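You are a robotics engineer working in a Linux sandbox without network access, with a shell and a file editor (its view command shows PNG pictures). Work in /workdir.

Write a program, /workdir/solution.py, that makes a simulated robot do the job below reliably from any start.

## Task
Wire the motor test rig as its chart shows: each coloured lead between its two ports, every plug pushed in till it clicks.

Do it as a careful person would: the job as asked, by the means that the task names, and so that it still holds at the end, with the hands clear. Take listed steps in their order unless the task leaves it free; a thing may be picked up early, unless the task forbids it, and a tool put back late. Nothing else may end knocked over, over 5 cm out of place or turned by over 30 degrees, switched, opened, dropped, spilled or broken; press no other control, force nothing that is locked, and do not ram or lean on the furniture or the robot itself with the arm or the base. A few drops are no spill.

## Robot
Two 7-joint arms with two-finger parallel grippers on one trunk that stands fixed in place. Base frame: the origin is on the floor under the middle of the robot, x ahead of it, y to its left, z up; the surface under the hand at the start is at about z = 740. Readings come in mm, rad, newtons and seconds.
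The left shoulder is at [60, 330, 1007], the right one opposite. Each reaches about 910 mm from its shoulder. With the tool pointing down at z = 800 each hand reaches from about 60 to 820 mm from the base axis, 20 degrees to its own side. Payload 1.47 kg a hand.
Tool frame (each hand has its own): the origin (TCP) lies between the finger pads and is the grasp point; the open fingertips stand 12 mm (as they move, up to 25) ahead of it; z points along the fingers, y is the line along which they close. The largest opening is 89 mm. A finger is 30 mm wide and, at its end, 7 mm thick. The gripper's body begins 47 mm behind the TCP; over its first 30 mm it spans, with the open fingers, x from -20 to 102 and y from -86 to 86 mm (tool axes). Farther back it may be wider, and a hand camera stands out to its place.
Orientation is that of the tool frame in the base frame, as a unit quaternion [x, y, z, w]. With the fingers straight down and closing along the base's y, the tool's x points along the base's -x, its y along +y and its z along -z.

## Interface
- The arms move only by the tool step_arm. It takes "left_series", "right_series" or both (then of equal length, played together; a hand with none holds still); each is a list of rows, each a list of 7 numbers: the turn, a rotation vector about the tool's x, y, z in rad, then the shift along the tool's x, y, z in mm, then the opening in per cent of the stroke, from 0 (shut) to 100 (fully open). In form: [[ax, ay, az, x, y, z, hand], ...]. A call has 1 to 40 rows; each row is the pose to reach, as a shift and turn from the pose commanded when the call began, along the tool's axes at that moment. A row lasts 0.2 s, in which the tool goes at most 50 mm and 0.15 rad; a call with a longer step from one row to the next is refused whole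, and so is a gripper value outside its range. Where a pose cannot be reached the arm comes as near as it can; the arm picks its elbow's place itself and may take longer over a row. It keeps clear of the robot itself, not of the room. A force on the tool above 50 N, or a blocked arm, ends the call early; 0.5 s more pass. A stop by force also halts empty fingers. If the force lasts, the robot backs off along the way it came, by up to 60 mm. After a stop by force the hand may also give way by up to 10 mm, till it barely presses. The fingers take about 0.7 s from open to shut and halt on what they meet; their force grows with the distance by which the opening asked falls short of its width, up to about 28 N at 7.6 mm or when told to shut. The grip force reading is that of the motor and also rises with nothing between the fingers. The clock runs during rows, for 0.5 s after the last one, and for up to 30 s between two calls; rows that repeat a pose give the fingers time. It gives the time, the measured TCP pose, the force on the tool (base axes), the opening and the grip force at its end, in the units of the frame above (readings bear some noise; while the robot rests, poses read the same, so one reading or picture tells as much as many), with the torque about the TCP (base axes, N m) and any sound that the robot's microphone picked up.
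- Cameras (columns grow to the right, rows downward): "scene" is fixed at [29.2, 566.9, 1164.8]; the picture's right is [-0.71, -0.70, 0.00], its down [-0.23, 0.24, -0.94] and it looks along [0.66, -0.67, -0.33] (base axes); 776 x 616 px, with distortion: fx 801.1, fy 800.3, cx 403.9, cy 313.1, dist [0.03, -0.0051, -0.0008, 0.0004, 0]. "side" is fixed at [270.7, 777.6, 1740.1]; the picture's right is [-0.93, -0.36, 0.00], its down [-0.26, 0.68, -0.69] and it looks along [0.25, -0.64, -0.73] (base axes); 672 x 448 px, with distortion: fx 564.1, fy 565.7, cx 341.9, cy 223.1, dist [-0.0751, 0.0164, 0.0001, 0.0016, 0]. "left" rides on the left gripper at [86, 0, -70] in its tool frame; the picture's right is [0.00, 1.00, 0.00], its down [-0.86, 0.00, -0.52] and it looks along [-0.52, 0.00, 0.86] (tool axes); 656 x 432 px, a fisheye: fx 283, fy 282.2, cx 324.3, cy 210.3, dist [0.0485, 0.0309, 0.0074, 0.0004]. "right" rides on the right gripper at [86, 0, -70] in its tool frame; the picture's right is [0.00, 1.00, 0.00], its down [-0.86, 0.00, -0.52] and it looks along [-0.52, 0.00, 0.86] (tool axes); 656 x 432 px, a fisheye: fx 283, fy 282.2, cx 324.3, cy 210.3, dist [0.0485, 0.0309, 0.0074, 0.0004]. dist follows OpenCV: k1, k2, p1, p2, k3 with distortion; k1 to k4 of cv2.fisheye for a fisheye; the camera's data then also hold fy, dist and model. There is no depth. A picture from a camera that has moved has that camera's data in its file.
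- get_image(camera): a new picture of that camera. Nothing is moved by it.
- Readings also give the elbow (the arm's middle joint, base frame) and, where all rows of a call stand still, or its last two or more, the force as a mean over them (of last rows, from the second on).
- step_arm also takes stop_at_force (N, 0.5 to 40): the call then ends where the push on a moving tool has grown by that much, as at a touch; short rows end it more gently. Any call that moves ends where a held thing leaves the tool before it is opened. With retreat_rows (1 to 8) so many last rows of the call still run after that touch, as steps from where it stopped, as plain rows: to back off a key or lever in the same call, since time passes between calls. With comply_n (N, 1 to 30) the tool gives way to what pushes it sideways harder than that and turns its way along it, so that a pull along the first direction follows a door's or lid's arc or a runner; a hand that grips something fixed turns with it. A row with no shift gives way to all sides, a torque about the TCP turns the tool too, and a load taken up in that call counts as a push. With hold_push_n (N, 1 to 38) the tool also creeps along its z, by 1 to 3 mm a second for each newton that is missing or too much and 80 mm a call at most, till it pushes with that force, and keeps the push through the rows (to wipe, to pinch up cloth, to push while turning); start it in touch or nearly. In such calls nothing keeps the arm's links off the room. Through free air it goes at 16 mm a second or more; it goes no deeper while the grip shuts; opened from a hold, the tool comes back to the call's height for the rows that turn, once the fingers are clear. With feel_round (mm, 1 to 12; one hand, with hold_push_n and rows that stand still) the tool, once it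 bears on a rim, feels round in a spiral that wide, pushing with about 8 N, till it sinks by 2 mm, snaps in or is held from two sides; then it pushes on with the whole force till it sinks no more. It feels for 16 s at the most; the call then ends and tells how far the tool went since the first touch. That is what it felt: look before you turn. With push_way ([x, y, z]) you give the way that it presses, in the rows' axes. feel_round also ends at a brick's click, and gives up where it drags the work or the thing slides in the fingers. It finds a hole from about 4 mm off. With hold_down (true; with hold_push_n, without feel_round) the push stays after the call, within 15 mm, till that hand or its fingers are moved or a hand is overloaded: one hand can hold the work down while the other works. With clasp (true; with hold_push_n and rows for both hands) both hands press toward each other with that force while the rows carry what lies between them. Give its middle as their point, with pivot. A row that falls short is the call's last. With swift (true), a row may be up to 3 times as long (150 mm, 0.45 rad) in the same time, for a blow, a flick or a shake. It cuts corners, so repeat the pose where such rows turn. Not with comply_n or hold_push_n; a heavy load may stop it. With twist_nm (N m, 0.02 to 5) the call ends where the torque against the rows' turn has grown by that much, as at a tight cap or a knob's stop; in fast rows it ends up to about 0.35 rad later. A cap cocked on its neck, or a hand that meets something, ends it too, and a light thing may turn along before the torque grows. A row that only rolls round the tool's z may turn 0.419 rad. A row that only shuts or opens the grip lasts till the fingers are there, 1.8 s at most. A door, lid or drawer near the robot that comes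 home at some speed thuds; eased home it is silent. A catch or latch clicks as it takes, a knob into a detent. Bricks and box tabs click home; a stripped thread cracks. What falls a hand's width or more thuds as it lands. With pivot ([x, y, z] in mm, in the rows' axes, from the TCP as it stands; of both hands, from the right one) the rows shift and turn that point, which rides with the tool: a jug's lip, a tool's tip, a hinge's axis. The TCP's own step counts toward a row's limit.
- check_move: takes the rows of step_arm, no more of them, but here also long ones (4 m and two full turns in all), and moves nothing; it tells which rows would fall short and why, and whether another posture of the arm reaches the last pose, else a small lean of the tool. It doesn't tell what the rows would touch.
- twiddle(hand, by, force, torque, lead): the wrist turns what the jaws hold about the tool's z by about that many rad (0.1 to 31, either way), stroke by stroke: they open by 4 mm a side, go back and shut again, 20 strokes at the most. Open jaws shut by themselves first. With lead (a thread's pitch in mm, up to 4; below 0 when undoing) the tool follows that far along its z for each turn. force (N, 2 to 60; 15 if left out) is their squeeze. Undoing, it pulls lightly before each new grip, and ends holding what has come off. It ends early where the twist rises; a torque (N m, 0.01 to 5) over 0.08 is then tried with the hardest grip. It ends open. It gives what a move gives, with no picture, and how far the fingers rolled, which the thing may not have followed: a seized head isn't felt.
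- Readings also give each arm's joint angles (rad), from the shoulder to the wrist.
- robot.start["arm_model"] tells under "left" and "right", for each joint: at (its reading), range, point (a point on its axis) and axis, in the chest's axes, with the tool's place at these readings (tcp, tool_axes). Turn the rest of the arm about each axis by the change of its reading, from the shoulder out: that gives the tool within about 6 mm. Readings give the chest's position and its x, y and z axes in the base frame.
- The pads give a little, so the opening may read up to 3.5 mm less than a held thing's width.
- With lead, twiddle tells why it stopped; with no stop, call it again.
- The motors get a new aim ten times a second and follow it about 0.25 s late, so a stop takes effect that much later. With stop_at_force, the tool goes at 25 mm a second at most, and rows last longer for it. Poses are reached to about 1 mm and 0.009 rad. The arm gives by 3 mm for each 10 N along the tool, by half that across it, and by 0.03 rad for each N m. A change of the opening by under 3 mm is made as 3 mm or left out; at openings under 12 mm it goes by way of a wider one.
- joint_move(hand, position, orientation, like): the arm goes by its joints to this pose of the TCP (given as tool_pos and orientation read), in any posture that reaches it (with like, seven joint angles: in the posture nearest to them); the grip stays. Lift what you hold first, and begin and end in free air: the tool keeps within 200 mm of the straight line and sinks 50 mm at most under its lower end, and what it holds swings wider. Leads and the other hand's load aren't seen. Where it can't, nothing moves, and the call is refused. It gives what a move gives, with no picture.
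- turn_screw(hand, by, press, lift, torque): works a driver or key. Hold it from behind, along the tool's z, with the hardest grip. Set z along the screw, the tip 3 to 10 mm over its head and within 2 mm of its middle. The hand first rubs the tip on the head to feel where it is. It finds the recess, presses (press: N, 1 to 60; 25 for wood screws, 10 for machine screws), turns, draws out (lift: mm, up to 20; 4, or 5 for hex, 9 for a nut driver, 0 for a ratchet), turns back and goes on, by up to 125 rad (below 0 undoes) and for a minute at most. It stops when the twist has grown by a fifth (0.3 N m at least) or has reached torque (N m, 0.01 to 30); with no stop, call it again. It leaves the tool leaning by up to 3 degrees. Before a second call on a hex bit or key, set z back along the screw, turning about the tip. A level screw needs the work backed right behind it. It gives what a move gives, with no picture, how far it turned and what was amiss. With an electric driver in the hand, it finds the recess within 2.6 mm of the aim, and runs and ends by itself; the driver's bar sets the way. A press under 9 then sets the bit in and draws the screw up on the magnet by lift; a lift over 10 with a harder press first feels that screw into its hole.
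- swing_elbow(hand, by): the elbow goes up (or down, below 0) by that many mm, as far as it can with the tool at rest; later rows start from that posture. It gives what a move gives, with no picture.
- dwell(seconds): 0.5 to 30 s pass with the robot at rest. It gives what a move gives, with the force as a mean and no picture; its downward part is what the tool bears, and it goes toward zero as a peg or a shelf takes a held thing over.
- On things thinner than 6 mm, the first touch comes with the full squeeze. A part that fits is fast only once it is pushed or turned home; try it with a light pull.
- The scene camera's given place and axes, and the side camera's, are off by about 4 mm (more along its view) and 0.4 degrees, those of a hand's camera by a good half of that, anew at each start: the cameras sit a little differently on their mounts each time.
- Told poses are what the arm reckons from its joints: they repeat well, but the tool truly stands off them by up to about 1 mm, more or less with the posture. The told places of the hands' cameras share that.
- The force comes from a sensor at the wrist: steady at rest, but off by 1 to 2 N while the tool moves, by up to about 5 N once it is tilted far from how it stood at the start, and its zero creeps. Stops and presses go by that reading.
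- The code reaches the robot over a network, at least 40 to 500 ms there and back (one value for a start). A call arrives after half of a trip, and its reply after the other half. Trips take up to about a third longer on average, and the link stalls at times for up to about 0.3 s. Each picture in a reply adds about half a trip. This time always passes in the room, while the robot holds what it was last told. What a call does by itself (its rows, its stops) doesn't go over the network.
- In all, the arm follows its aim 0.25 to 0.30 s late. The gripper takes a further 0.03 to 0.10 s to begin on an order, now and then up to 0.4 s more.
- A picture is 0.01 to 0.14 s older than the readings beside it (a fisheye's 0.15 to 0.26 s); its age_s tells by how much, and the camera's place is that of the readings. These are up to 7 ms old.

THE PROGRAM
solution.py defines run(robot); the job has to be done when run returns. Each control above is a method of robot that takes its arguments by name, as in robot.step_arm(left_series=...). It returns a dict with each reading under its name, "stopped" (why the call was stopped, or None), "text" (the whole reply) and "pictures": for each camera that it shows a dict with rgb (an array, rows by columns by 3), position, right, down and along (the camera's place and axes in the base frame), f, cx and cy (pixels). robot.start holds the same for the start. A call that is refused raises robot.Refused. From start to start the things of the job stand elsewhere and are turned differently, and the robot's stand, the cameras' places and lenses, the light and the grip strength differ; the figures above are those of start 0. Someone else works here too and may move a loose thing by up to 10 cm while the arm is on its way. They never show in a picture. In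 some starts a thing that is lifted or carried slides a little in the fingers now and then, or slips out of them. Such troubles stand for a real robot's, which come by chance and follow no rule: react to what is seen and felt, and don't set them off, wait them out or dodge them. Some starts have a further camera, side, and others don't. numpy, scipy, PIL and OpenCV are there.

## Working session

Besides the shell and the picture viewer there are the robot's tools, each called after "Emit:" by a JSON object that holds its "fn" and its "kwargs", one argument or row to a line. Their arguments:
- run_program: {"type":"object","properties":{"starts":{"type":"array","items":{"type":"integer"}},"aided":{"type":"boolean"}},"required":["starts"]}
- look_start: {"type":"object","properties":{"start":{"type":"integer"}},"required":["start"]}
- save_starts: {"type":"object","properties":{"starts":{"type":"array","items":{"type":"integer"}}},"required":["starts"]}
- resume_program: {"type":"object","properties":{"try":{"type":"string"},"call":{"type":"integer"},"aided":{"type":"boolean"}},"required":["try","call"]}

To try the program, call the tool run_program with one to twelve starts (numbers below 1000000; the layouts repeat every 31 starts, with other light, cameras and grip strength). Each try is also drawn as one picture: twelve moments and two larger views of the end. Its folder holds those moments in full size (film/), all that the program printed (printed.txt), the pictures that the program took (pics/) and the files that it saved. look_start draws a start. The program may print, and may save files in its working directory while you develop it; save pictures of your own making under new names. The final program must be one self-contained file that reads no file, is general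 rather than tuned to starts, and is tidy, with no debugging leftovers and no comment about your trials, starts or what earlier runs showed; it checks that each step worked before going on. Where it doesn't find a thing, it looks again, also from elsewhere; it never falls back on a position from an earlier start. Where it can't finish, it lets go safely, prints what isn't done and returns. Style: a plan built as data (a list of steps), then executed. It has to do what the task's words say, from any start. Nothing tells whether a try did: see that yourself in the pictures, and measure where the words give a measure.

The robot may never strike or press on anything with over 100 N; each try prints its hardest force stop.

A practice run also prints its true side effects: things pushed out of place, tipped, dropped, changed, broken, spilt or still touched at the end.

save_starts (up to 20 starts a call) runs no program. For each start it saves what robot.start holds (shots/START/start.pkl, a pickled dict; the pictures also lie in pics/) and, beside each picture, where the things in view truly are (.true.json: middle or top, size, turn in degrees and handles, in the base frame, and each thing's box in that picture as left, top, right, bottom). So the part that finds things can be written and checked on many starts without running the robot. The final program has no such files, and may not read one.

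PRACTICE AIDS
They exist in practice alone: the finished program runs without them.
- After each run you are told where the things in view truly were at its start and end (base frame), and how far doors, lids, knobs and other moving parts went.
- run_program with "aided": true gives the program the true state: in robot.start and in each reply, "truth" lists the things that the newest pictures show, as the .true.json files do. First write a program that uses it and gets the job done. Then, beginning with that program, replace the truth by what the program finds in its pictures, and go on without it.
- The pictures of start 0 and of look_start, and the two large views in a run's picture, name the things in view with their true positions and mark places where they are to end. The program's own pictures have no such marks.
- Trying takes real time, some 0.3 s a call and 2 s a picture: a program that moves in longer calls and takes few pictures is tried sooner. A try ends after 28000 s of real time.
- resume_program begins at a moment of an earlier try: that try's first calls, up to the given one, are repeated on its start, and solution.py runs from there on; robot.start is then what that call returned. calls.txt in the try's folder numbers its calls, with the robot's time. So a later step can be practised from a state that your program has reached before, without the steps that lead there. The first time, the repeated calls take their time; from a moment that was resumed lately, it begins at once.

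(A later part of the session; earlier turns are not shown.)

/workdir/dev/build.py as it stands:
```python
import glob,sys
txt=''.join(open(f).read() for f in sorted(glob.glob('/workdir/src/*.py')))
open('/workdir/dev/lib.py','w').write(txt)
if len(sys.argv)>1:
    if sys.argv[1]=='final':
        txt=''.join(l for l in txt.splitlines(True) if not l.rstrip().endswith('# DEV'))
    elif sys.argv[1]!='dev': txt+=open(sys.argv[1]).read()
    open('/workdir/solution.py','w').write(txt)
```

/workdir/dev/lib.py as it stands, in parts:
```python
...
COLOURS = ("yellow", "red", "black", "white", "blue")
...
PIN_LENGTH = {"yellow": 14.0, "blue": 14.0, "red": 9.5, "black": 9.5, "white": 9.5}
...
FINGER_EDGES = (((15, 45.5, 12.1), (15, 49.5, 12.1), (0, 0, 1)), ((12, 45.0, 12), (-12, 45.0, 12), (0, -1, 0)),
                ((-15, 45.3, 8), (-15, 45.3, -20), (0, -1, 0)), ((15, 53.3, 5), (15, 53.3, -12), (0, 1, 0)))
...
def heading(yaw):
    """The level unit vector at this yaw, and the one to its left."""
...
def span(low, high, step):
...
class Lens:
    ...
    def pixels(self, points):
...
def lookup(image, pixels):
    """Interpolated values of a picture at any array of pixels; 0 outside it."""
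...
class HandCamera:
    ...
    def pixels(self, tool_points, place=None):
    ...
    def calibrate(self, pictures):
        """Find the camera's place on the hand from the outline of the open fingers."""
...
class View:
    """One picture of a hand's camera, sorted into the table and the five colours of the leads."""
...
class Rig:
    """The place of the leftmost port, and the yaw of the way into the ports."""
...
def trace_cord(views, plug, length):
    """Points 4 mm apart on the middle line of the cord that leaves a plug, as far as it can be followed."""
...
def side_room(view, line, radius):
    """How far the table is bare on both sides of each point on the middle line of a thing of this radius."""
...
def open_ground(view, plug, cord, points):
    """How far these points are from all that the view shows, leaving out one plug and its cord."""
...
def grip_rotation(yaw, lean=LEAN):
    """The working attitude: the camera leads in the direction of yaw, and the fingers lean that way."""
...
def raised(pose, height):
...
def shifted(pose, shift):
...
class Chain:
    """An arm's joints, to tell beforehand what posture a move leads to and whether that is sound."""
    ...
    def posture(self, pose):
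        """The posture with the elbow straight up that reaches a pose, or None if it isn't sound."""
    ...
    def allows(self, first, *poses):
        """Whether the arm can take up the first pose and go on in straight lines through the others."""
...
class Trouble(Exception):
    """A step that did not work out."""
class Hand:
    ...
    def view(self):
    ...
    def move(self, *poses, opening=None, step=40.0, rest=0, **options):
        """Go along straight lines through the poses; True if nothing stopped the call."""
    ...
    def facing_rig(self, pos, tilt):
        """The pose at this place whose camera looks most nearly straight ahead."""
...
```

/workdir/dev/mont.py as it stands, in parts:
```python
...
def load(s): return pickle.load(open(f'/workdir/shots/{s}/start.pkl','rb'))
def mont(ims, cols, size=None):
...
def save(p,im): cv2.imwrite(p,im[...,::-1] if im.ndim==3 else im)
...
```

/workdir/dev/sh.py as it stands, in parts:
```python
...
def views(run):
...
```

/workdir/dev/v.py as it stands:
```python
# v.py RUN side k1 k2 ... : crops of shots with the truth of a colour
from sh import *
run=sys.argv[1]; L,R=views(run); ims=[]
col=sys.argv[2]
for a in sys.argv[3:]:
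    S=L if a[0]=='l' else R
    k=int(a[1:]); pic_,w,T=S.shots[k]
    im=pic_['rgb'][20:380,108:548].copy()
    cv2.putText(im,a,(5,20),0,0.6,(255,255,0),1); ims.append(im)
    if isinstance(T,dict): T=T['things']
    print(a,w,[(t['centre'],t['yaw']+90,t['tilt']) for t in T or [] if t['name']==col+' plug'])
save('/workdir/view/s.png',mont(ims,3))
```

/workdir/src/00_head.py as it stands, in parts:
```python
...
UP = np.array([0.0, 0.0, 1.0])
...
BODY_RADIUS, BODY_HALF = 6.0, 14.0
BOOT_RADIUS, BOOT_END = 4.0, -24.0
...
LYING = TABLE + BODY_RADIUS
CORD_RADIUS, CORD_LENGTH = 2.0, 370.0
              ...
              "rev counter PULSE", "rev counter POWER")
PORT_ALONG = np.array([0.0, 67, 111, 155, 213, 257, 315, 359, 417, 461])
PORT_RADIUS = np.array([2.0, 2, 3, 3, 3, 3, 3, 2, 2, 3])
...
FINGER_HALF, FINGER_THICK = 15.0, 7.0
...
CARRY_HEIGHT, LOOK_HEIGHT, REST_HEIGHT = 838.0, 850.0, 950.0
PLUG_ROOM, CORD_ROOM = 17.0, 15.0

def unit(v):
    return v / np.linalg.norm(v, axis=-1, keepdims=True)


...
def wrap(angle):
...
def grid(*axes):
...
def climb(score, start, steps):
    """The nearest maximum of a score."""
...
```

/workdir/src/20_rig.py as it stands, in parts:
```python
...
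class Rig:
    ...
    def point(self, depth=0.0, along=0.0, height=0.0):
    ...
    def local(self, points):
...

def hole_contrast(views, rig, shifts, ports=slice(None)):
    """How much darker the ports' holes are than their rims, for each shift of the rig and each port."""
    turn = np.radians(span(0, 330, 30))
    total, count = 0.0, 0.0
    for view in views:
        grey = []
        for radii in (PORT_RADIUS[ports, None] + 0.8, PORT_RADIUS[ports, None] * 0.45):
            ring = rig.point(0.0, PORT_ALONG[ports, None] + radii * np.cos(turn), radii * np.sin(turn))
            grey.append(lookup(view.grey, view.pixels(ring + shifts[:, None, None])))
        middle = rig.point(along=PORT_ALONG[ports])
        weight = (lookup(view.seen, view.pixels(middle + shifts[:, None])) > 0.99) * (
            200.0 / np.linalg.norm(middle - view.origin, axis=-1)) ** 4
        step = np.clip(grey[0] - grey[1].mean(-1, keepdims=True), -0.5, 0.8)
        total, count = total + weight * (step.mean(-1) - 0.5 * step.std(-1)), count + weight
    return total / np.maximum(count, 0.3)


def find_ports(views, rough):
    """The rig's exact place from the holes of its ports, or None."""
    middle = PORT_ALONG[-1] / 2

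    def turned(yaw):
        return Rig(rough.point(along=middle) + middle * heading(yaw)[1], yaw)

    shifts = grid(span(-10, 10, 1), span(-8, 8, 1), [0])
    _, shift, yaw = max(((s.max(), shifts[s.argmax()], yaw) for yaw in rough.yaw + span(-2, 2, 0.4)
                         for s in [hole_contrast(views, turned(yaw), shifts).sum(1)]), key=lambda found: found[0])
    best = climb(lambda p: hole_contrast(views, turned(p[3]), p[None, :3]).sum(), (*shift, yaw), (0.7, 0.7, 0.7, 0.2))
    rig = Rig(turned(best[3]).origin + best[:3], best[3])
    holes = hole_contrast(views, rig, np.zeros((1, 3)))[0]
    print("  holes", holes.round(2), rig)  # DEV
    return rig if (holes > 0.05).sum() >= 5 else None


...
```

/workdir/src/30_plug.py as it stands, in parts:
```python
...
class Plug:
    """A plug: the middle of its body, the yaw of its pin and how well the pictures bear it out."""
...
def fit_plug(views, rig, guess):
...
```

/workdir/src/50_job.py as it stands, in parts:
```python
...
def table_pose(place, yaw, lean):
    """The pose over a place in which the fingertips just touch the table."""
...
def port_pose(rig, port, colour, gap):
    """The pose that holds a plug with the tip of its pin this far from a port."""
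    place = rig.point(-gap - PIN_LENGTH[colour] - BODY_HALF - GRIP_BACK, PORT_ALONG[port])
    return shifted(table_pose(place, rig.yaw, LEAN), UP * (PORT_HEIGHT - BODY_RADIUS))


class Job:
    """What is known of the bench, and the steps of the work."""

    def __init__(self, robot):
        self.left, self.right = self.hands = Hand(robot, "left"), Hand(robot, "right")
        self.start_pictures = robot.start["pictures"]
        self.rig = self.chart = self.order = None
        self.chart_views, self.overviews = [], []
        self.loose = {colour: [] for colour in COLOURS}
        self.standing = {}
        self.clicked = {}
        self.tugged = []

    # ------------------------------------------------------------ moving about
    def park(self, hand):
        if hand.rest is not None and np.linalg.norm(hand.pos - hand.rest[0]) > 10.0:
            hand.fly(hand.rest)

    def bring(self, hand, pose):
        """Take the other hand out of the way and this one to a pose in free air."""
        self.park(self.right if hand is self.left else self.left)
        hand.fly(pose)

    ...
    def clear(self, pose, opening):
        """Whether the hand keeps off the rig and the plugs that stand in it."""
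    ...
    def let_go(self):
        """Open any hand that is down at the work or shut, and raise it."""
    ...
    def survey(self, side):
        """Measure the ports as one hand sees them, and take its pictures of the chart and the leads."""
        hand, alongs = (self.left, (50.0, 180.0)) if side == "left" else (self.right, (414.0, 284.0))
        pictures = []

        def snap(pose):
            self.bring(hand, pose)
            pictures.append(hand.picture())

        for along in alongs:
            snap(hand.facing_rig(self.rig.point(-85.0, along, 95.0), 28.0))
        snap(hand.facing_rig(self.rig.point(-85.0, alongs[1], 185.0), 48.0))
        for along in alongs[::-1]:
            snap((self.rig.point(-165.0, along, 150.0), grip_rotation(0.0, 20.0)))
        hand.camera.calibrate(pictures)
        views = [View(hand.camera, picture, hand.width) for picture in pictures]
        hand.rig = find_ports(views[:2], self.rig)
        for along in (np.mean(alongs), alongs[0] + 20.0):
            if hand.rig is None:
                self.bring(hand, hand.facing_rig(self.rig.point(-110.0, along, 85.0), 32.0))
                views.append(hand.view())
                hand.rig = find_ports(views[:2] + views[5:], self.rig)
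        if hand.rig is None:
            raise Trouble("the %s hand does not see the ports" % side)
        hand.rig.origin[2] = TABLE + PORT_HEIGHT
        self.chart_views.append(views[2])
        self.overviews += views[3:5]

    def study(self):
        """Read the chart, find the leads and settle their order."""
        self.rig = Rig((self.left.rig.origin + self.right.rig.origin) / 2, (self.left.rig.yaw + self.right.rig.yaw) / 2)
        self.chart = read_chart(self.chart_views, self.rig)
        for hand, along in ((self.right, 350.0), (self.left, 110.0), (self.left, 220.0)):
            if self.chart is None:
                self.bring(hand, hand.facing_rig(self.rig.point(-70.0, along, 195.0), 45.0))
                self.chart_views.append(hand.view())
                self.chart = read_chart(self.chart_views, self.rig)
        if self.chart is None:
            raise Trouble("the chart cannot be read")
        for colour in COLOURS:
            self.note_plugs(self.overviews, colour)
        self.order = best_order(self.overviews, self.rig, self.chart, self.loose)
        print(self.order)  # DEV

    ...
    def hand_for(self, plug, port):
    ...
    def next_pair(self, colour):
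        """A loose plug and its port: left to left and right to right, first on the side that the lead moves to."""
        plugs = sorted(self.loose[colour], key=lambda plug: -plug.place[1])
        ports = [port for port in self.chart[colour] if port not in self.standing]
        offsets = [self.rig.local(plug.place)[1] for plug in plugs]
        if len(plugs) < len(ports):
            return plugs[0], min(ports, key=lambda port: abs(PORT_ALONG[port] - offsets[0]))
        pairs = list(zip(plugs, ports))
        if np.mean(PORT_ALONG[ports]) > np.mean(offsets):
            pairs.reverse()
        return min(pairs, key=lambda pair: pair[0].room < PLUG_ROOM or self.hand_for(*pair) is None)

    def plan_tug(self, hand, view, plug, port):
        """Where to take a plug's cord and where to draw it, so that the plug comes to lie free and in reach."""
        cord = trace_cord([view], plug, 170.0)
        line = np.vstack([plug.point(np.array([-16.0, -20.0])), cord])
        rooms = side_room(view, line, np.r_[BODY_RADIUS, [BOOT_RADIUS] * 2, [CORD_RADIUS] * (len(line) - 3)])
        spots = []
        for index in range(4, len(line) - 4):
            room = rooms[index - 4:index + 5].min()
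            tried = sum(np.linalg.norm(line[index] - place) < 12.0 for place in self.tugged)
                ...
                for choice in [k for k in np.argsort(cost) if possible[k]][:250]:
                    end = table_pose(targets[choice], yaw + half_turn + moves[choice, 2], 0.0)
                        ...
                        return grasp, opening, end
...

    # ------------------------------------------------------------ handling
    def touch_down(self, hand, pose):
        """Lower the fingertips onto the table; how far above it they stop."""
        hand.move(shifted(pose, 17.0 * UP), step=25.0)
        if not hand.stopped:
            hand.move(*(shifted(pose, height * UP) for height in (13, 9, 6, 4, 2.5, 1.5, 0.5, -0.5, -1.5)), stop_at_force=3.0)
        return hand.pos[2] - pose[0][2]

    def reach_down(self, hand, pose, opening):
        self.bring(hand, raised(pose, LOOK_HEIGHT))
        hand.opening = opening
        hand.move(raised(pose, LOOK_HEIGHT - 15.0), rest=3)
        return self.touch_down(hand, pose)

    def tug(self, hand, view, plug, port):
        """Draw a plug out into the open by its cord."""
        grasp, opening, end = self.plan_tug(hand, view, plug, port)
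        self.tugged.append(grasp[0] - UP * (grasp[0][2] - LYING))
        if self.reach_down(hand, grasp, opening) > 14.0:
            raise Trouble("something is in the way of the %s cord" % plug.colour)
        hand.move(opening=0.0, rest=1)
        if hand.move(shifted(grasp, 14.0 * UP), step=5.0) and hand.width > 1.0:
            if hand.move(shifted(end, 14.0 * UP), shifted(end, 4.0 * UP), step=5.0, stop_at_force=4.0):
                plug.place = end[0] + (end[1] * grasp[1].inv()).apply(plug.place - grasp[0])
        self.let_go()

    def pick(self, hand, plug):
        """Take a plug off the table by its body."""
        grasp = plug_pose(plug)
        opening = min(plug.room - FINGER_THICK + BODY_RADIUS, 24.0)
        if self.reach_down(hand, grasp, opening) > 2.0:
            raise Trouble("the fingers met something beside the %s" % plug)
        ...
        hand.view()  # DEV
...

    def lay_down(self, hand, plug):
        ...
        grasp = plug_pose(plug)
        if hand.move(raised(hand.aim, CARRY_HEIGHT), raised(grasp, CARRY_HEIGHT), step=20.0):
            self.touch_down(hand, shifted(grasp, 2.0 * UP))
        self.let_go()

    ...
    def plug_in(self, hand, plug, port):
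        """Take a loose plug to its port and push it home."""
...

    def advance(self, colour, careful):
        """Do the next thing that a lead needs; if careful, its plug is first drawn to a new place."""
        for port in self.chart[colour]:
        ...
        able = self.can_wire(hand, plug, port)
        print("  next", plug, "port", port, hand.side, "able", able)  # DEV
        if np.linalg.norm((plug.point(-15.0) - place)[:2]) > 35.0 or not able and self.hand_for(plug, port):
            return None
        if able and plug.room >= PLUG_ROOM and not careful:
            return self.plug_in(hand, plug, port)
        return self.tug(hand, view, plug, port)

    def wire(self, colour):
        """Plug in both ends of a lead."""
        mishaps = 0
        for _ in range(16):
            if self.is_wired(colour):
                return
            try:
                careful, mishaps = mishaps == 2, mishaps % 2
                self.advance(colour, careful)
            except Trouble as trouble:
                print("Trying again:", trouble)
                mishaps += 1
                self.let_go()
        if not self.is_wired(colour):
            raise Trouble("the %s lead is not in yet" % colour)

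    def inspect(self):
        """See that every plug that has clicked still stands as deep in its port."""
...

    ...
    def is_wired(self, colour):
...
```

View /workdir/view/s.png

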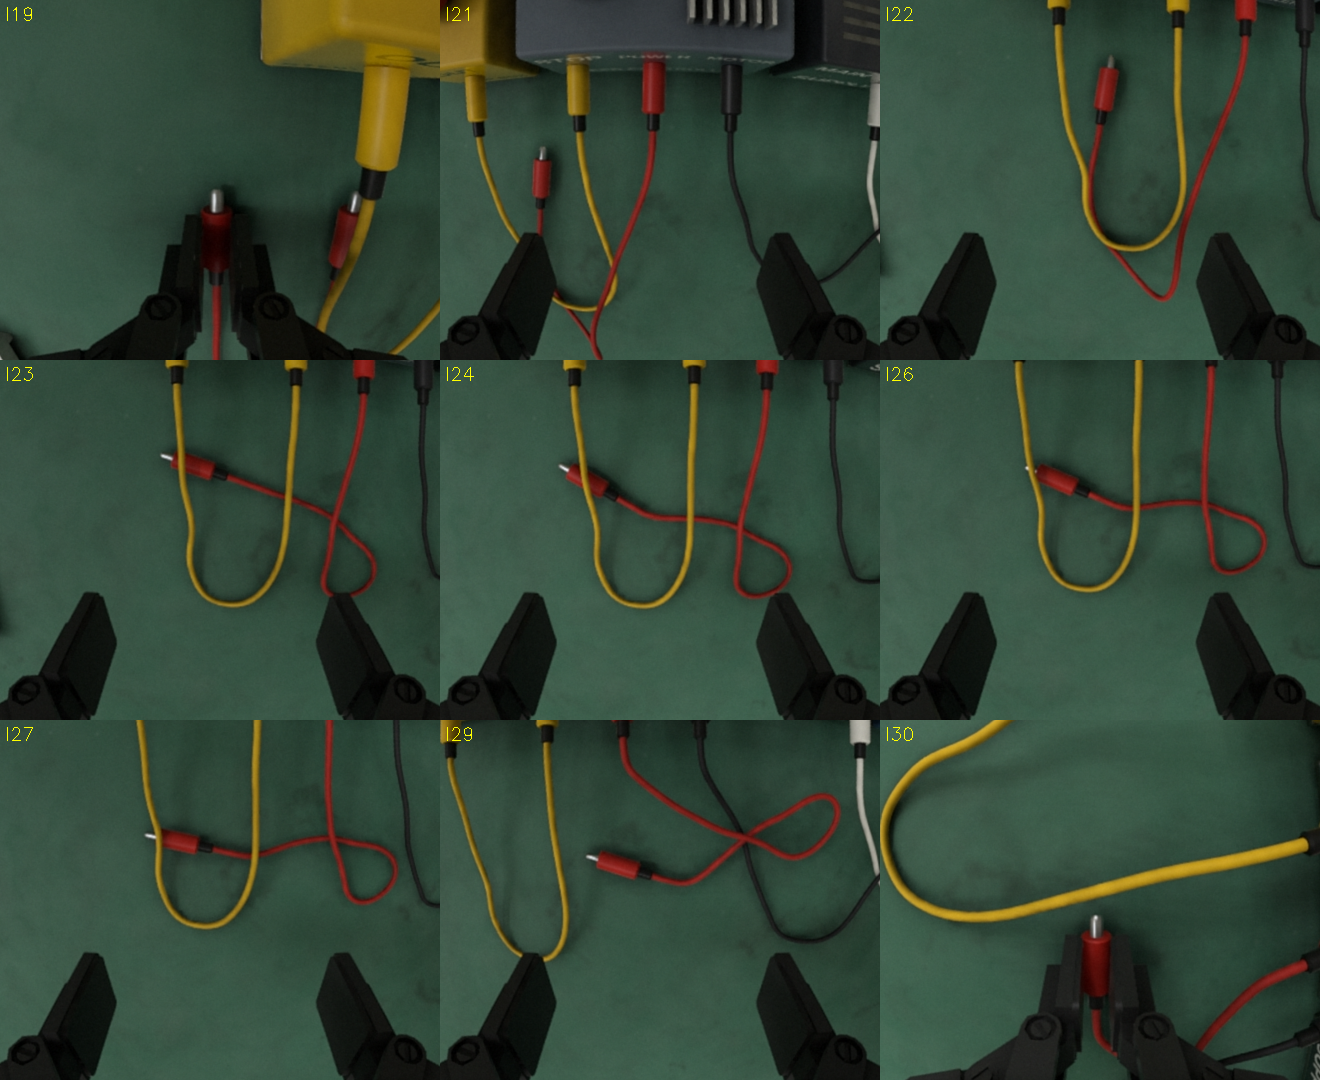

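```bash
cd /workdir; grep -n -A8 "next red plug at (634" runs/008_start2/printed.txt | cut -c1-150; grep -n -A10 "tug index 11" runs/008_start0/printed.txt | cut -c1-150;  grep -B3 -A3 "entered 8.0" runs/008_start2/printed.txt | cut -c1-250; grep -h "first touch" runs/008_start*/printed.txt | sed 's/.*first touch.: //' | tr '\n' ' ' | sed "s/, 'heard': 'snap'}/S/g"; cd dev; python v.py 008_start0 white r22 r38 r40; cd ..
```

```text
259:  next red plug at (634, 180, 746), yaw -9 m0.75 port 4 left able True
260-    t362 l [625.8 181.3 850.2] y-9 w88.8 F[-0.2 -0.2 -0.4] q[0.  0.1] gap999  
261-    t363 l [625.6 181.8 835.5] y-9 w19.6 F[-0.1 -0.5 -0.2] q[0.  0.1] gap999  
262-    t364 l [626.  181.9 784.8] y-9 w19.6 F[-0.6 -0.2  0. ] q[0.  0.2] gap999  
263-    t367 l [626.3 181.7 770.4] y-9 w19.9 F[ 0.2 -0.3  1. ] q[0.  0.2] gap999  the force on the tool changed by as much as was asked; the commanded
264-Trying again: the fingers met something beside the red plug at (634, 180, 746), yaw -9 m0.75
265-    t368 l [625.5 181.6 849.7] y-9 w19.6 F[-0.1 -0.2 -0.4] q[0.  0.1] gap999  
266-    t370 l [625.9 181.9 857.6] y-9 w88.5 F[ 0.  -0.5 -0.5] q[0.  0.1] gap999  
267-    t371 l [555.5 183.9 851. ] y0 w88.5 F[ 0.3  0.3 -0.5] q[-0.   0.4] gap999  
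108:  tug index 11 room 28 move [150.   0.   0.] gap 27 to black plug at (488, 36, 746), yaw -63 m0.00
109-    t159 r [527.7 -44.7 850.1] y-63 w88.8 F[-0.1 -0.1  0.1] q[-0.   1.6] gap132  
110-    t161 r [527.9 -44.9 835.3] y-63 w21.6 F[ 0.2 -0.1 -0.1] q[-0.   1.6] gap136  
111-    t162 r [528.  -44.9 782.3] y-63 w21.6 F[ 0.1  0.2 -0.1] q[-0.   1.6] gap148  
112-    t166 r [527.5 -44.6 764.9] y-63 w21.6 F[-0.1  0.4  0.4] q[-0.   1.6] gap152  the force on the tool changed by as much as was asked; the comman
113-    t168 r [527.9 -45.  764.8] y-63 w2.9 F[ 0.4 -0.1  0. ] q[-0.   1.6] gap152  
114-    t169 r [528.1 -44.4 779.3] y-63 w2.9 F[ 0.  -0.3 -0.4] q[-0.   1.6] gap149  
115-    t176 r [461.5  89.1 769.6] y-63 w2.9 F[ 0.1 -0.2  0.1] q[0.  1.9] gap213  
116-    t178 r [461.3  88.9 769.6] y-63 w20.0 F[ 0.  -0.1 -0.1] q[0.  1.9] gap213  
117-    t180 r [461.1  89.3 850.4] y-63 w20.0 F[ 0.  -0.1 -0.7] q[0.  1.9] gap192  
118-    t182 r [461.   88.8 858.7] y-63 w88.8 F[ 0.5  0.2 -0.3] q[0.  1.9] gap189  
    t315 l [647.2  94.6 838.5] y-0 w12.3 F[-0.3 -0.5 -0.5] q[0.  0.5] gap999  
    t317 l [666.   94.4 799.4] y-0 w12.3 F[-0.3 -0.4 -0.2] q[0.  0.5] gap999  
    t335 l [680.6  94.8 800.8] y-0 w12.3 F[-12.3   2.3   5.2] q[0.  0.4] gap999  {'the left tool went since the first touch': [3.2, -0.2, 0.9]}
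  press 30.0 4.0 entered 8.0 [ 179.7   -0.4 -170.5]
    t352 l [685.8  96.9 799.8] y-1 w12.3 F[-0.6 -0.1 -0.3] q[0.1 0.4] gap999  it sank and bears again, or is held from two sides; the commanded pose is now the measure {'the left tool went since the first touch': [5.4, 2.0, -1.0], 'heard': 'snap'}
  press 38.0 2.0 entered 13.2 [ 178.5    3.3 -171.2]
    t354 l [685.7  96.7 799.8] y-1 w19.9 F[-0.8 -0.7  0.2] q[0.1 0.4] gap999  
[13.3, -0.1, 0.2]S [13.6, 0.1, 0.6]S [10.3, 0.0, 0.2]S [7.6, -0.2, 0.3]S [9.9, 0.0, -0.1]S [8.2, -0.2, -0.1]S [9.5, 0.2, 0.0]S [11.5, -0.1, -0.4]S [8.3, 0.1, 0.1]S [7.7, -0.1, -1.2]S [17.7, -0.1, 1.0]S [10.9, -0.1, 0.8]S [9.6, 0.2, -0.3]S [7.0, -0.1, 0.1]S [13.1, -0.1, -0.4]S [9.5, -0.3, 0.2]S [9.9, 0.0, -1.0]S [7.7, -0.1, -0.4]S [9.4, 0.2, 0.0]S [12.1, 0.5, 2.1]S [9.5, -0.1, 0.6]S [9.2, -0.5, 0.0]S [7.4, 0.2, 0.4]S [7.9, 0.0, -0.2]S [9.9, 0.3, 0.2]S [9.3, 0.3, -0.2]S [7.2, 0.3, 0.0]S [7.2, 0.3, 0.1]S [3.2, -0.2, 0.9]} [5.4, 2.0, -1.0]S [5.6, -0.1, 0.9]S r22 88.8 [([685.0, 12.0, 746.0], 52.0, 90), ([691.0, -256.0, 778.0], 0.0, 90)]
r38 88.8 [([685.0, 12.0, 746.0], 52.0, 90), ([691.0, -256.0, 778.0], 0.0, 90)]
r40 88.8 [([627.0, -57.0, 748.0], 48.0, 84), ([691.0, -256.0, 778.0], 0.0, 90)]
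```

View /workdir/view/s.png

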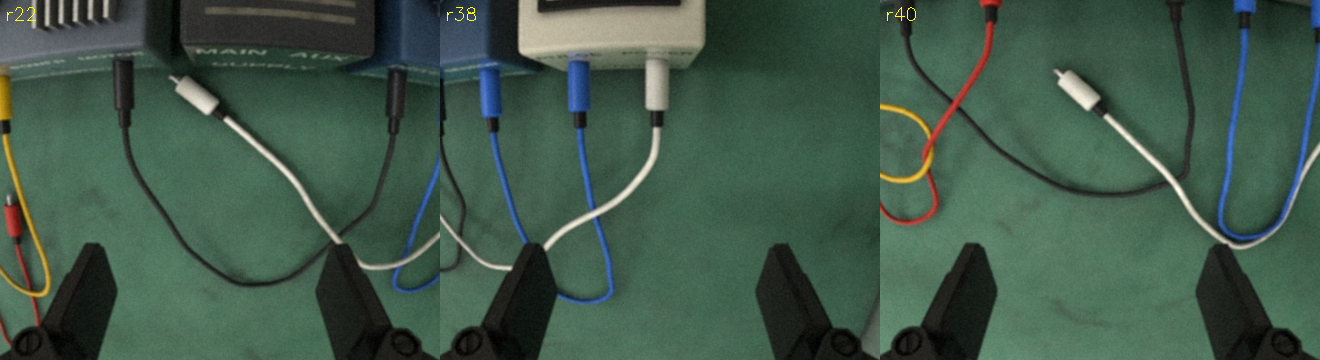

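```bash
cd /workdir/dev; cat > b5.py <<'E'
from sh import *
def truths(v,c):
    T=v.truth['things'] if isinstance(v.truth,dict) else v.truth
    return [t for t in T if t['name']==c+' plug']
for run,y0 in (('008_start2',204.7),('008_start0',204.7),('008_start11',104.7)):
  rig=Rig(np.array([705,y0,778.]),0.)
  for S in views(run):
    obs=[]
    for k in range(3,len(S)):
        if S.shots[k][1]<80: continue
        v=S[k]
        for c in COLOURS:
            if c=='black': continue
            for t in truths(v,c):
                P=np.array(t['centre'],float)
                if abs(t['tilt']-90)>1 or np.linalg.norm((P-v.origin)[:2])>170: continue
                yaw=t['yaw']+90
                P=P-heading(yaw)[0]*(PIN_LENGTH[c]-10)/2
                p=fit_plug([v],rig,Plug(c,P,yaw))
                if p.match>0.6: obs.append((v.tool_axes.T@(P-v.tool_pos),v.pixels(p.place),np.linalg.norm(P-v.origin)))
        if len(obs)>45: break
    cam=S.cam
    X=np.array([o[0] for o in obs]); U=np.array([o[1] for o in obs]); D=np.array([o[2] for o in obs])[:,None]
    def res(x): return ((cam.lens.pixels(Rotation.from_rotvec(np.radians(x[3:])).apply(X-cam.told-x[:3])@cam.axes.T)-U)*D/283).ravel()
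    r=optimize.least_squares(lambda x:np.r_[res(x),x[3:]*0.5],np.zeros(6))
    x0=np.r_[cam.place-cam.told,0,0,0]
    print(run,len(obs),'fingers',cam.place-cam.told,'bias',res(x0).reshape(-1,2).mean(0),'| fit',r.x,'rms %.2f'%res(r.x).std(),'told bias',res(np.zeros(6)).reshape(-1,2).mean(0))
E
python b5.py
```

```text
008_start2 41 fingers [-1.83 -0.94  2.04] bias [3.05 1.22] | fit [-2.14  0.36  1.97  0.43  0.26  0.27] rms 0.35 told bias [1.9  2.49]
008_start2 37 fingers [-2.85 -1.08  0.95] bias [3.01 0.36] | fit [-1.17  1.06  1.48  0.27  0.61 -0.1 ] rms 0.31 told bias [1.81 3.04]
008_start0 46 fingers [ 0.64  0.84 -2.46] bias [-0.57 -0.95] | fit [ 2.6   0.96 -2.   -0.19  0.31  0.02] rms 0.29 told bias [ 0.44 -0.85]
008_start0 47 fingers [1.74 0.59 2.03] bias [-1.54  0.16] | fit [ 1.73 -1.71  2.2   0.16  0.09  0.15] rms 0.32 told bias [-1.21 -2.12]
008_start11 33 fingers [ 0.97  2.12 -2.11] bias [ 1.33 -1.24] | fit [ 3.71  3.82 -1.08 -0.02  0.46 -0.28] rms 0.31 told bias [ 3.74 -1.71]
008_start11 48 fingers [ 2.66  1.83 -1.68] bias [-1.37 -0.51] | fit [ 3.62  1.17 -1.96 -0.17  0.12 -0.12] rms 0.30 told bias [ 0.5  -2.86]
```

```bash
cd /workdir/dev; cat > b6.py <<'E'
from sh import *
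def truths(v):
    T=v.truth['things'] if isinstance(v.truth,dict) else v.truth
    return [t for t in T if t['name'].endswith(' plug')]
ims=[]
for run in ('008_start2','008_start0','008_start11'):
  for S in views(run):
    out=[];out2=[]
    for k in range(3,len(S)):
        if S.shots[k][1]>20: continue
        v=S[k]
        t=min(truths(v),key=lambda t:np.linalg.norm(t['centre']-v.tool_pos))
        P=v.tool_axes.T@(np.array(t['centre'])-v.tool_pos)
        out.append(P[1])
        if v.tool_pos[2]<780:
            c=t['name'].split()[0]
            ys=span(-10,10,0.1); a=np.array([np.cos(np.radians(10)),0,np.sin(np.radians(10))])
            pts=np.array([3.65,0,22.5])+a*12.7+ys[:,None]*np.array([0,1,0])
            pr=lookup(v.maps['thing'],S.cam.pixels(np.array([3.65,0,22.5])+a*18+ys[:,None]*np.array([0,1,0])))
            out2.append((pr*ys).sum()/pr.sum())
    print(run,'true plug y in told tool frame %.2f'%np.mean(out),np.array(out),'seen pin y',np.array(out2))
    if run=='008_start2':
        im=np.mean([S.shots[k][0]['rgb'] for k in range(5)],0); im=(255*(im/255)**0.5).astype(np.uint8)
        im=cv2.resize(im[230:400,150:500],None,fx=2,fy=2,interpolation=cv2.INTER_CUBIC)
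        for (f,l,n),sd in itertools.product(FINGER_EDGES,(1,-1)):
            for p in S.cam.pixels(np.linspace(f,l,6)*(1,sd,1)): cv2.circle(im,(int((p[0]-150+.5)*2),int((p[1]-230+.5)*2)),1,(255,0,0),-1)
        ims.append(im)
save('/workdir/view/s.png',mont(ims,2))
E
python b6.py
```

```text
008_start2 true plug y in told tool frame 2.04 [2.07 2.36 2.33 2.06 1.93 1.95 1.95 1.93 1.96 1.88] seen pin y [ 0.12  0.21  0.21  0.52 -0.15]
008_start2 true plug y in told tool frame 1.56 [0.65 1.83 1.24 1.11 1.49 1.21 2.29 2.33 1.48 1.98] seen pin y [-0.38  0.19 -0.04  0.39  0.34]
008_start0 true plug y in told tool frame -0.86 [-0.58 -0.75 -1.43 -0.85 -1.32 -1.3  -0.5  -1.22 -0.21 -0.46] seen pin y [-0.31 -0.04 -0.4  -0.08 -0.07]
008_start0 true plug y in told tool frame -1.66 [-0.82 -2.16 -1.64 -1.78 -0.56 -2.42 -1.72 -2.45 -1.29 -1.74] seen pin y [ 0.28  0.4   0.12 -0.04  0.48]
008_start11 true plug y in told tool frame 0.18 [-0.24  0.67 -0.44 -0.02  0.88  0.21] seen pin y [-0.04 -0.08  0.11]
008_start11 true plug y in told tool frame -1.66 [-1.49 -1.21 -1.99 -1.63 -1.87 -1.64 -1.91 -2.   -1.87 -2.28 -0.18 -1.97 -1.35 -1.83] seen pin y [-0.65 -0.05  0.45  0.15 -0.16  0.36 -1.91]
```

View /workdir/view/s.png

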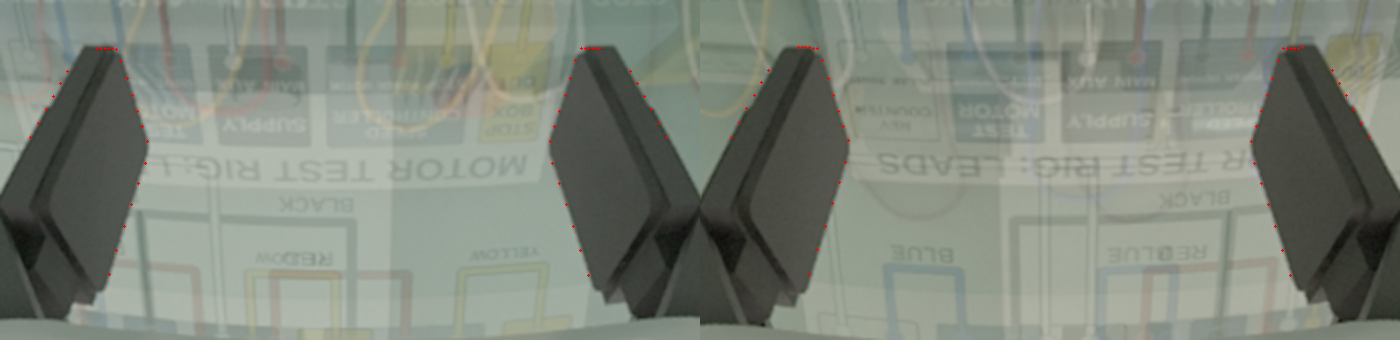

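```bash
cd /workdir; python - <<'E'
s=open('src/00_head.py').read()
s=s.replace("[0.0, 67, 111, 155, 213, 257, 315, 359, 417, 461]","[0.0, 67, 110, 153, 213, 257, 316, 360, 417, 461]")
s=s.replace('''

def unit(v):''','''
_print, _log = print, open("log.txt", "w") if __name__ != "lib" else None  # DEV
def print(*a): _print(*a, file=_log, flush=True); _log and str(a[0])[:1] not in " =" and _print(*a)  # DEV


def unit(v):''',1)
open('src/00_head.py','w').write(s)

s=open('src/50_job.py').read()
s=s.replace("print(self.order)  # DEV","print(' ', self.order)  # DEV")
s=s.replace('''        self.tugged = []
''','''        self.tugged, self.missed = [], []
''')
a=s.index("        for along in alongs:\n            snap("); b=s.index("    def study(")
s=s[:a]+'''        snap(hand.facing_rig(self.rig.point(-85.0, alongs[0], 185.0), 48.0))
        for along in alongs:
            snap((self.rig.point(-165.0, along, 150.0), grip_rotation(0.0, 20.0)))
        for along in alongs[::-1]:
            snap((self.rig.point(-150.0, along, 48.0), grip_rotation(0.0, 48.0)))
        hand.camera.calibrate(pictures)
        views = [View(hand.camera, picture, hand.width) for picture in pictures]
        hand.rig = find_ports(views[3:], self.rig)
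        for along in (np.mean(alongs), alongs[0]):
            if hand.rig is None:
                self.bring(hand, (self.rig.point(-175.0, along, 48.0), grip_rotation(0.0, 50.0)))
                views.append(hand.view())
                hand.rig = find_ports(views[3:], self.rig)
        if hand.rig is None:
            raise Trouble("the %s hand does not see the ports" % side)
        self.chart_views.append(views[0])
        self.overviews += views[1:3]

'''+s[b:]
s=s.replace('''(self.left, (50.0, 180.0)) if side == "left" else (self.right, (414.0, 284.0))''','''(self.left, (180.0, 50.0)) if side == "left" else (self.right, (284.0, 414.0))''')

s=s.replace('''        pairs = list(zip(plugs, ports))
        if np.mean(PORT_ALONG[ports]) > np.mean(offsets):
            pairs.reverse()
        return min(pairs, key=lambda pair: pair[0].room < PLUG_ROOM or self.hand_for(*pair) is None)
''','''        if len(ports) == 1:
            return plugs[0], ports[0]

        def drawback(end):
            crossing = (PORT_ALONG[ports[end]] - offsets[1 - end]) * (1, -1)[end]
            hindered = plugs[end].room < PLUG_ROOM or self.hand_for(plugs[end], ports[end]) is None
            return 0.1 * crossing + 100.0 * (crossing > -15.0) + 50.0 * hindered

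        end = min((0, 1), key=drawback)
        return plugs[end], ports[end]
''')
a=s.index("    def plan_tug("); b=s.index("    # ------------------------------------------------------------ handling")
s=s[:a]+'''    def cord_grasps(self, hand, view, plug, cord):
        """Places where a hand can take a plug's cord, the best first: (mm from the plug, yaw, pose, opening)."""
        line = np.vstack([plug.point(np.array([-16.0, -20.0])), cord])
        rooms = side_room(view, line, np.r_[BODY_RADIUS, [BOOT_RADIUS] * 2, [CORD_RADIUS] * (len(line) - 3)])
        grasps = []
        for index in range(4, len(line) - 4, 2):
            spot, toward = line[index - 3:index + 4].mean(0), line[index - 4] - line[index + 4]
            yaw, room = np.degrees(np.arctan2(toward[1], toward[0])), rooms[index - 4:index + 5].min()
            opening = np.clip(room - FINGER_THICK + BOOT_RADIUS, 13.0, 22.0)
            cost = (4.0 * index + 30.0 * max(0.0, CORD_ROOM - room) - 4.0 * min(room, 22.0)
                    + 80.0 * times_near(spot, self.tugged))
            for turn in sorted((yaw, yaw + 180.0), key=lambda turn: abs(wrap(turn))):
                pose = table_pose(spot, turn, 0.0)
                if self.clear(pose, opening) and hand.chain.allows(raised(pose, LOOK_HEIGHT), pose):
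                    grasps.append((cost, (4.0 * index, yaw, pose, opening)))
                    break
        return [grasp for _, grasp in sorted(grasps, key=lambda entry: entry[0])]

    def plan_tug(self, hand, view, plug, port):
        """Where to take a plug's cord and where to draw it, so that the plug comes to lie free and in reach."""
        cord = trace_cord([view], plug, 190.0)
        least = 25.0 + 20.0 * min(times_near(plug.place, self.tugged, 70.0), 3)
        for length, yaw, grasp, opening in self.cord_grasps(hand, view, plug, cord)[:6]:
            near, spot = length < 44.0, np.r_[grasp[0][:2], LYING]
            back, left, turn = grid(span(-40, 180, 10), span(-140, 140, 10), (0, 45, -45, 90, -90) if near else [0]).T
            targets = Plug(plug.colour, spot, yaw).point(-back, left, 0 * back)
            turns = Rotation.from_euler("z", turn[:, None], degrees=True)
            bodies = targets[:, None] + np.einsum("mij,kj->mki", turns.as_matrix(), plug.point(span(-24, 24, 8)) - spot)
            depth, along, _ = self.rig.local(bodies[:, 3]).T
            possible = ((np.hypot(back, left) >= least) & (near | (abs(left) <= 0.5 * back)) & (depth < -60.0)
                        & (depth > -330.0) & (along > -90.0) & (along < PORT_ALONG[-1] + 110.0))
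            for other in set(self.chart[plug.colour]) & set(self.standing):
                anchor = self.rig.point(BOOT_END - BODY_HALF, PORT_ALONG[other])
                possible &= np.linalg.norm(targets - anchor, axis=1) < CORD_LENGTH - length - 30.0
            gaps = open_ground(view, plug, cord, bodies).min(1)
            cost = np.hypot(np.maximum(back, -3.0 * back), 2.0 * left) + 3.0 * abs(turn) + 14.0 * np.maximum(28.0 - gaps, 0.0)
            for choice in [k for k in np.argsort(cost) if possible[k]][:300]:
                end = grasp[0] + targets[choice] - spot, turns[choice] * grasp[1]
                landed = Plug(plug.colour, bodies[choice, 3], wrap(plug.yaw + turn[choice]))
                if self.clear(end, 20.0) and self.hand_for(landed, port) and hand.chain.allows(grasp, end):
                    print("  tug at %d open %.0f move %s gap %.0f to" % (length, opening, (back[choice], left[choice], turn[choice]) * np.ones(3), gaps[choice]), landed)  # DEV
                    return hand, grasp, opening, end
        return None

'''+s[b:]
a=s.index("    def touch_down("); b=s.index("    def pick(")
s=s[:a]+'''    def touch_down(self, hand, pose):
        """Lower the fingertips from just above the plugs onto the table; how far above it they stop."""
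        hand.move(*(shifted(pose, height * UP) for height in (12, 9, 6, 4, 2.5, 1.5, 0.5, -0.5, -1.5)), stop_at_force=3.0)
        return hand.pos[2] - pose[0][2]

    def reach_down(self, hand, pose, opening):
        """Go down with narrow fingers, part the hanging cords by opening them, and go on to the table."""
        self.bring(hand, raised(pose, LOOK_HEIGHT))
        low = shifted(pose, 15.0 * UP)
        hand.move(raised(pose, LOOK_HEIGHT - 20.0), opening=12.5, rest=3)
        if not (hand.move(shifted(low, 8.0 * UP), low, step=15.0) and hand.move(opening=opening)):
            return np.inf
        return self.touch_down(hand, pose)

    def tug(self, hand, view, plug, port):
        """Draw a plug out into the open by its cord."""
        plan = self.plan_tug(hand, view, plug, port) or self.plan_tug(self.other(hand), view, plug, port)
        if plan is None:
            raise Trouble("there is no way to draw the %s free" % plug)
        hand, grasp, opening, end = plan
        self.tugged.append(grasp[0])
        if self.reach_down(hand, grasp, opening) > 12.0:
            raise Trouble("something is in the way of the %s cord" % plug.colour)
        hand.move(opening=0.0, rest=1)
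        if hand.move(shifted(grasp, 14.0 * UP), step=5.0) and hand.width > 1.0:
            if hand.move(shifted(end, 14.0 * UP), shifted(end, 4.0 * UP), step=5.0, stop_at_force=4.0):
                plug.place = end[0] + (end[1] * grasp[1].inv()).apply(plug.place - grasp[0])
        self.let_go()

'''+s[b:]
s=s.replace('''        if hand.move(raised(hand.aim, CARRY_HEIGHT), raised(grasp, CARRY_HEIGHT), step=20.0):
''','''        if hand.move(raised(hand.aim, CARRY_HEIGHT), raised(grasp, CARRY_HEIGHT), shifted(grasp, 20.0 * UP), step=20.0):
''')
s=s.replace('''    def park(self, hand):''','''    def other(self, hand):
        return self.right if hand is self.left else self.left

    def park(self, hand):''')
s=s.replace("self.park(self.right if hand is self.left else self.left)","self.park(self.other(hand))")
s=s.replace('''class Job:''','''def times_near(place, places, within=12.0):
    return sum(np.linalg.norm((place - other)[:2]) < within for other in places)


class Job:''')
s=s.replace('''    def advance(self, colour, careful):
        """Do the next thing that a lead needs; if careful, its plug is first drawn to a new place."""''','''    def advance(self, colour):
        """Do the next thing that a lead needs."""''')
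s=s.replace('''        if able and plug.room >= PLUG_ROOM and not careful:
            return self.plug_in(hand, plug, port)''','''        if able and plug.room >= PLUG_ROOM and times_near(plug.place, self.tried) < 2:
            self.tried.append(plug.place)
            return self.plug_in(hand, plug, port)''')
s=s.replace("self.tugged, self.missed = [], []","self.tugged, self.tried = [], []")
a=s.index("        mishaps = 0\n"); b=s.index("    def inspect(")
s=s[:a]+'''        mishaps = 0
        for _ in range(24):
            if self.is_wired(colour) or mishaps > 6:
                break
            try:
                self.advance(colour)
            except Trouble as trouble:
                print("Trying again:", trouble)
                mishaps += 1
                self.let_go()
        if not self.is_wired(colour):
            raise Trouble("the %s lead is not in yet" % colour)

'''+s[b:]
s=s.replace('print("  next", plug, "port"','print("  next", plug, "r%.0f" % plug.room, hand.side[0] + str(len(hand.shots) - 1), "port"').replace('port, hand.side, "able", able)','port, "" if able else "unable")')
open('src/50_job.py','w').write(s)

s=open('src/20_rig.py').read()
s=s.replace('''    best = climb(lambda p: hole_contrast(views, turned(p[3]), p[None, :3]).sum(), (*shift, yaw), (0.7, 0.7, 0.7, 0.2))
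    rig = Rig(turned(best[3]).origin + best[:3], best[3])
''','''    x, y, yaw = climb(lambda p: hole_contrast(views, turned(p[2]), np.array([[p[0], p[1], 0.0]])).sum(),
                      (*shift[:2], yaw), (0.7, 0.7, 0.2))
    rig = Rig(turned(yaw).origin + (x, y, 0.0), yaw)
''')
s=s.replace('print("  holes", holes.round(2), rig)','print("  holes", holes.round(2), rig.origin, round(yaw, 2))')
s=s.replace("def hole_contrast(views, rig, shifts, ports=slice(None)):","def hole_contrast(views, rig, shifts):").replace("PORT_RADIUS[ports, None]","PORT_RADIUS[:, None]").replace("PORT_ALONG[ports, None]","PORT_ALONG[:, None]").replace("PORT_ALONG[ports]","PORT_ALONG")
open('src/20_rig.py','w').write(s)
E
python dev/build.py dev; cat > dev/b7.py <<'E'
from sh import *
for s,y0 in ((0,205),(9,155),(11,105)):
  d=load(s); rig=Rig(np.array([705,y0,778.]),0.)
  for side,alongs in (('left',(180,50)),('right',(284,414))):
    ch=Chain(d,side); ch.wall=y0-695 if side=='right' else -np.inf
    print(s,side,[ch.posture((rig.point(dp,a,48.),grip_rotation(0,ln))) for a in alongs for dp,ln in ((-150,48),(-175,50))])
E
cd dev; python b7.py
```

```text
0 left [array([ 0.62,  0.39,  0.  ,  2.13, -1.79,  0.46,  2.26]), array([ 0.67,  0.34,  0.  ,  2.21, -1.85,  0.52,  2.36]), array([ 0.35,  0.24,  0.  ,  2.31, -2.25,  0.34,  2.52]), array([ 0.4 ,  0.18,  0.  ,  2.41, -2.3 ,  0.41,  2.6 ])]
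0 right [array([ 0.52,  0.32,  0.  ,  2.22, -1.96,  0.41,  2.36]), array([ 0.57,  0.27,  0.  ,  2.31, -2.02,  0.47,  2.45]), array([ 0.24,  0.21,  0.  ,  2.34, -2.49,  0.29,  2.67]), array([ 0.27,  0.14,  0.  ,  2.45, -2.53,  0.37,  2.74])]
9 left [array([ 0.71,  0.46,  0.  ,  2.02, -1.64,  0.51,  2.17]), array([ 0.76,  0.42,  0.  ,  2.09, -1.7 ,  0.56,  2.27]), array([ 0.46,  0.29,  0.  ,  2.26, -2.05,  0.38,  2.41]), array([ 0.51,  0.23,  0.  ,  2.35, -2.11,  0.45,  2.5 ])]
9 right [array([ 0.41,  0.27,  0.  ,  2.28, -2.14,  0.36,  2.46]), array([ 0.46,  0.21,  0.  ,  2.38, -2.19,  0.43,  2.55]), array([ 0.13,  0.19,  0.  ,  2.35, -2.74,  0.26,  2.84]), array([ 0.16,  0.12,  0.  ,  2.47, -2.77,  0.34,  2.89])]
11 left [array([ 0.79,  0.55,  0.  ,  1.89, -1.51,  0.56,  2.09]), array([ 0.84,  0.51,  0.  ,  1.96, -1.57,  0.61,  2.19]), array([ 0.56,  0.35,  0.  ,  2.18, -1.88,  0.43,  2.31]), array([ 0.62,  0.3 ,  0.  ,  2.26, -1.94,  0.49,  2.41])]
11 right [array([ 0.3 ,  0.23,  0.  ,  2.33, -2.35,  0.32,  2.58]), array([ 0.34,  0.16,  0.  ,  2.43, -2.4 ,  0.39,  2.66]), None, None]
```

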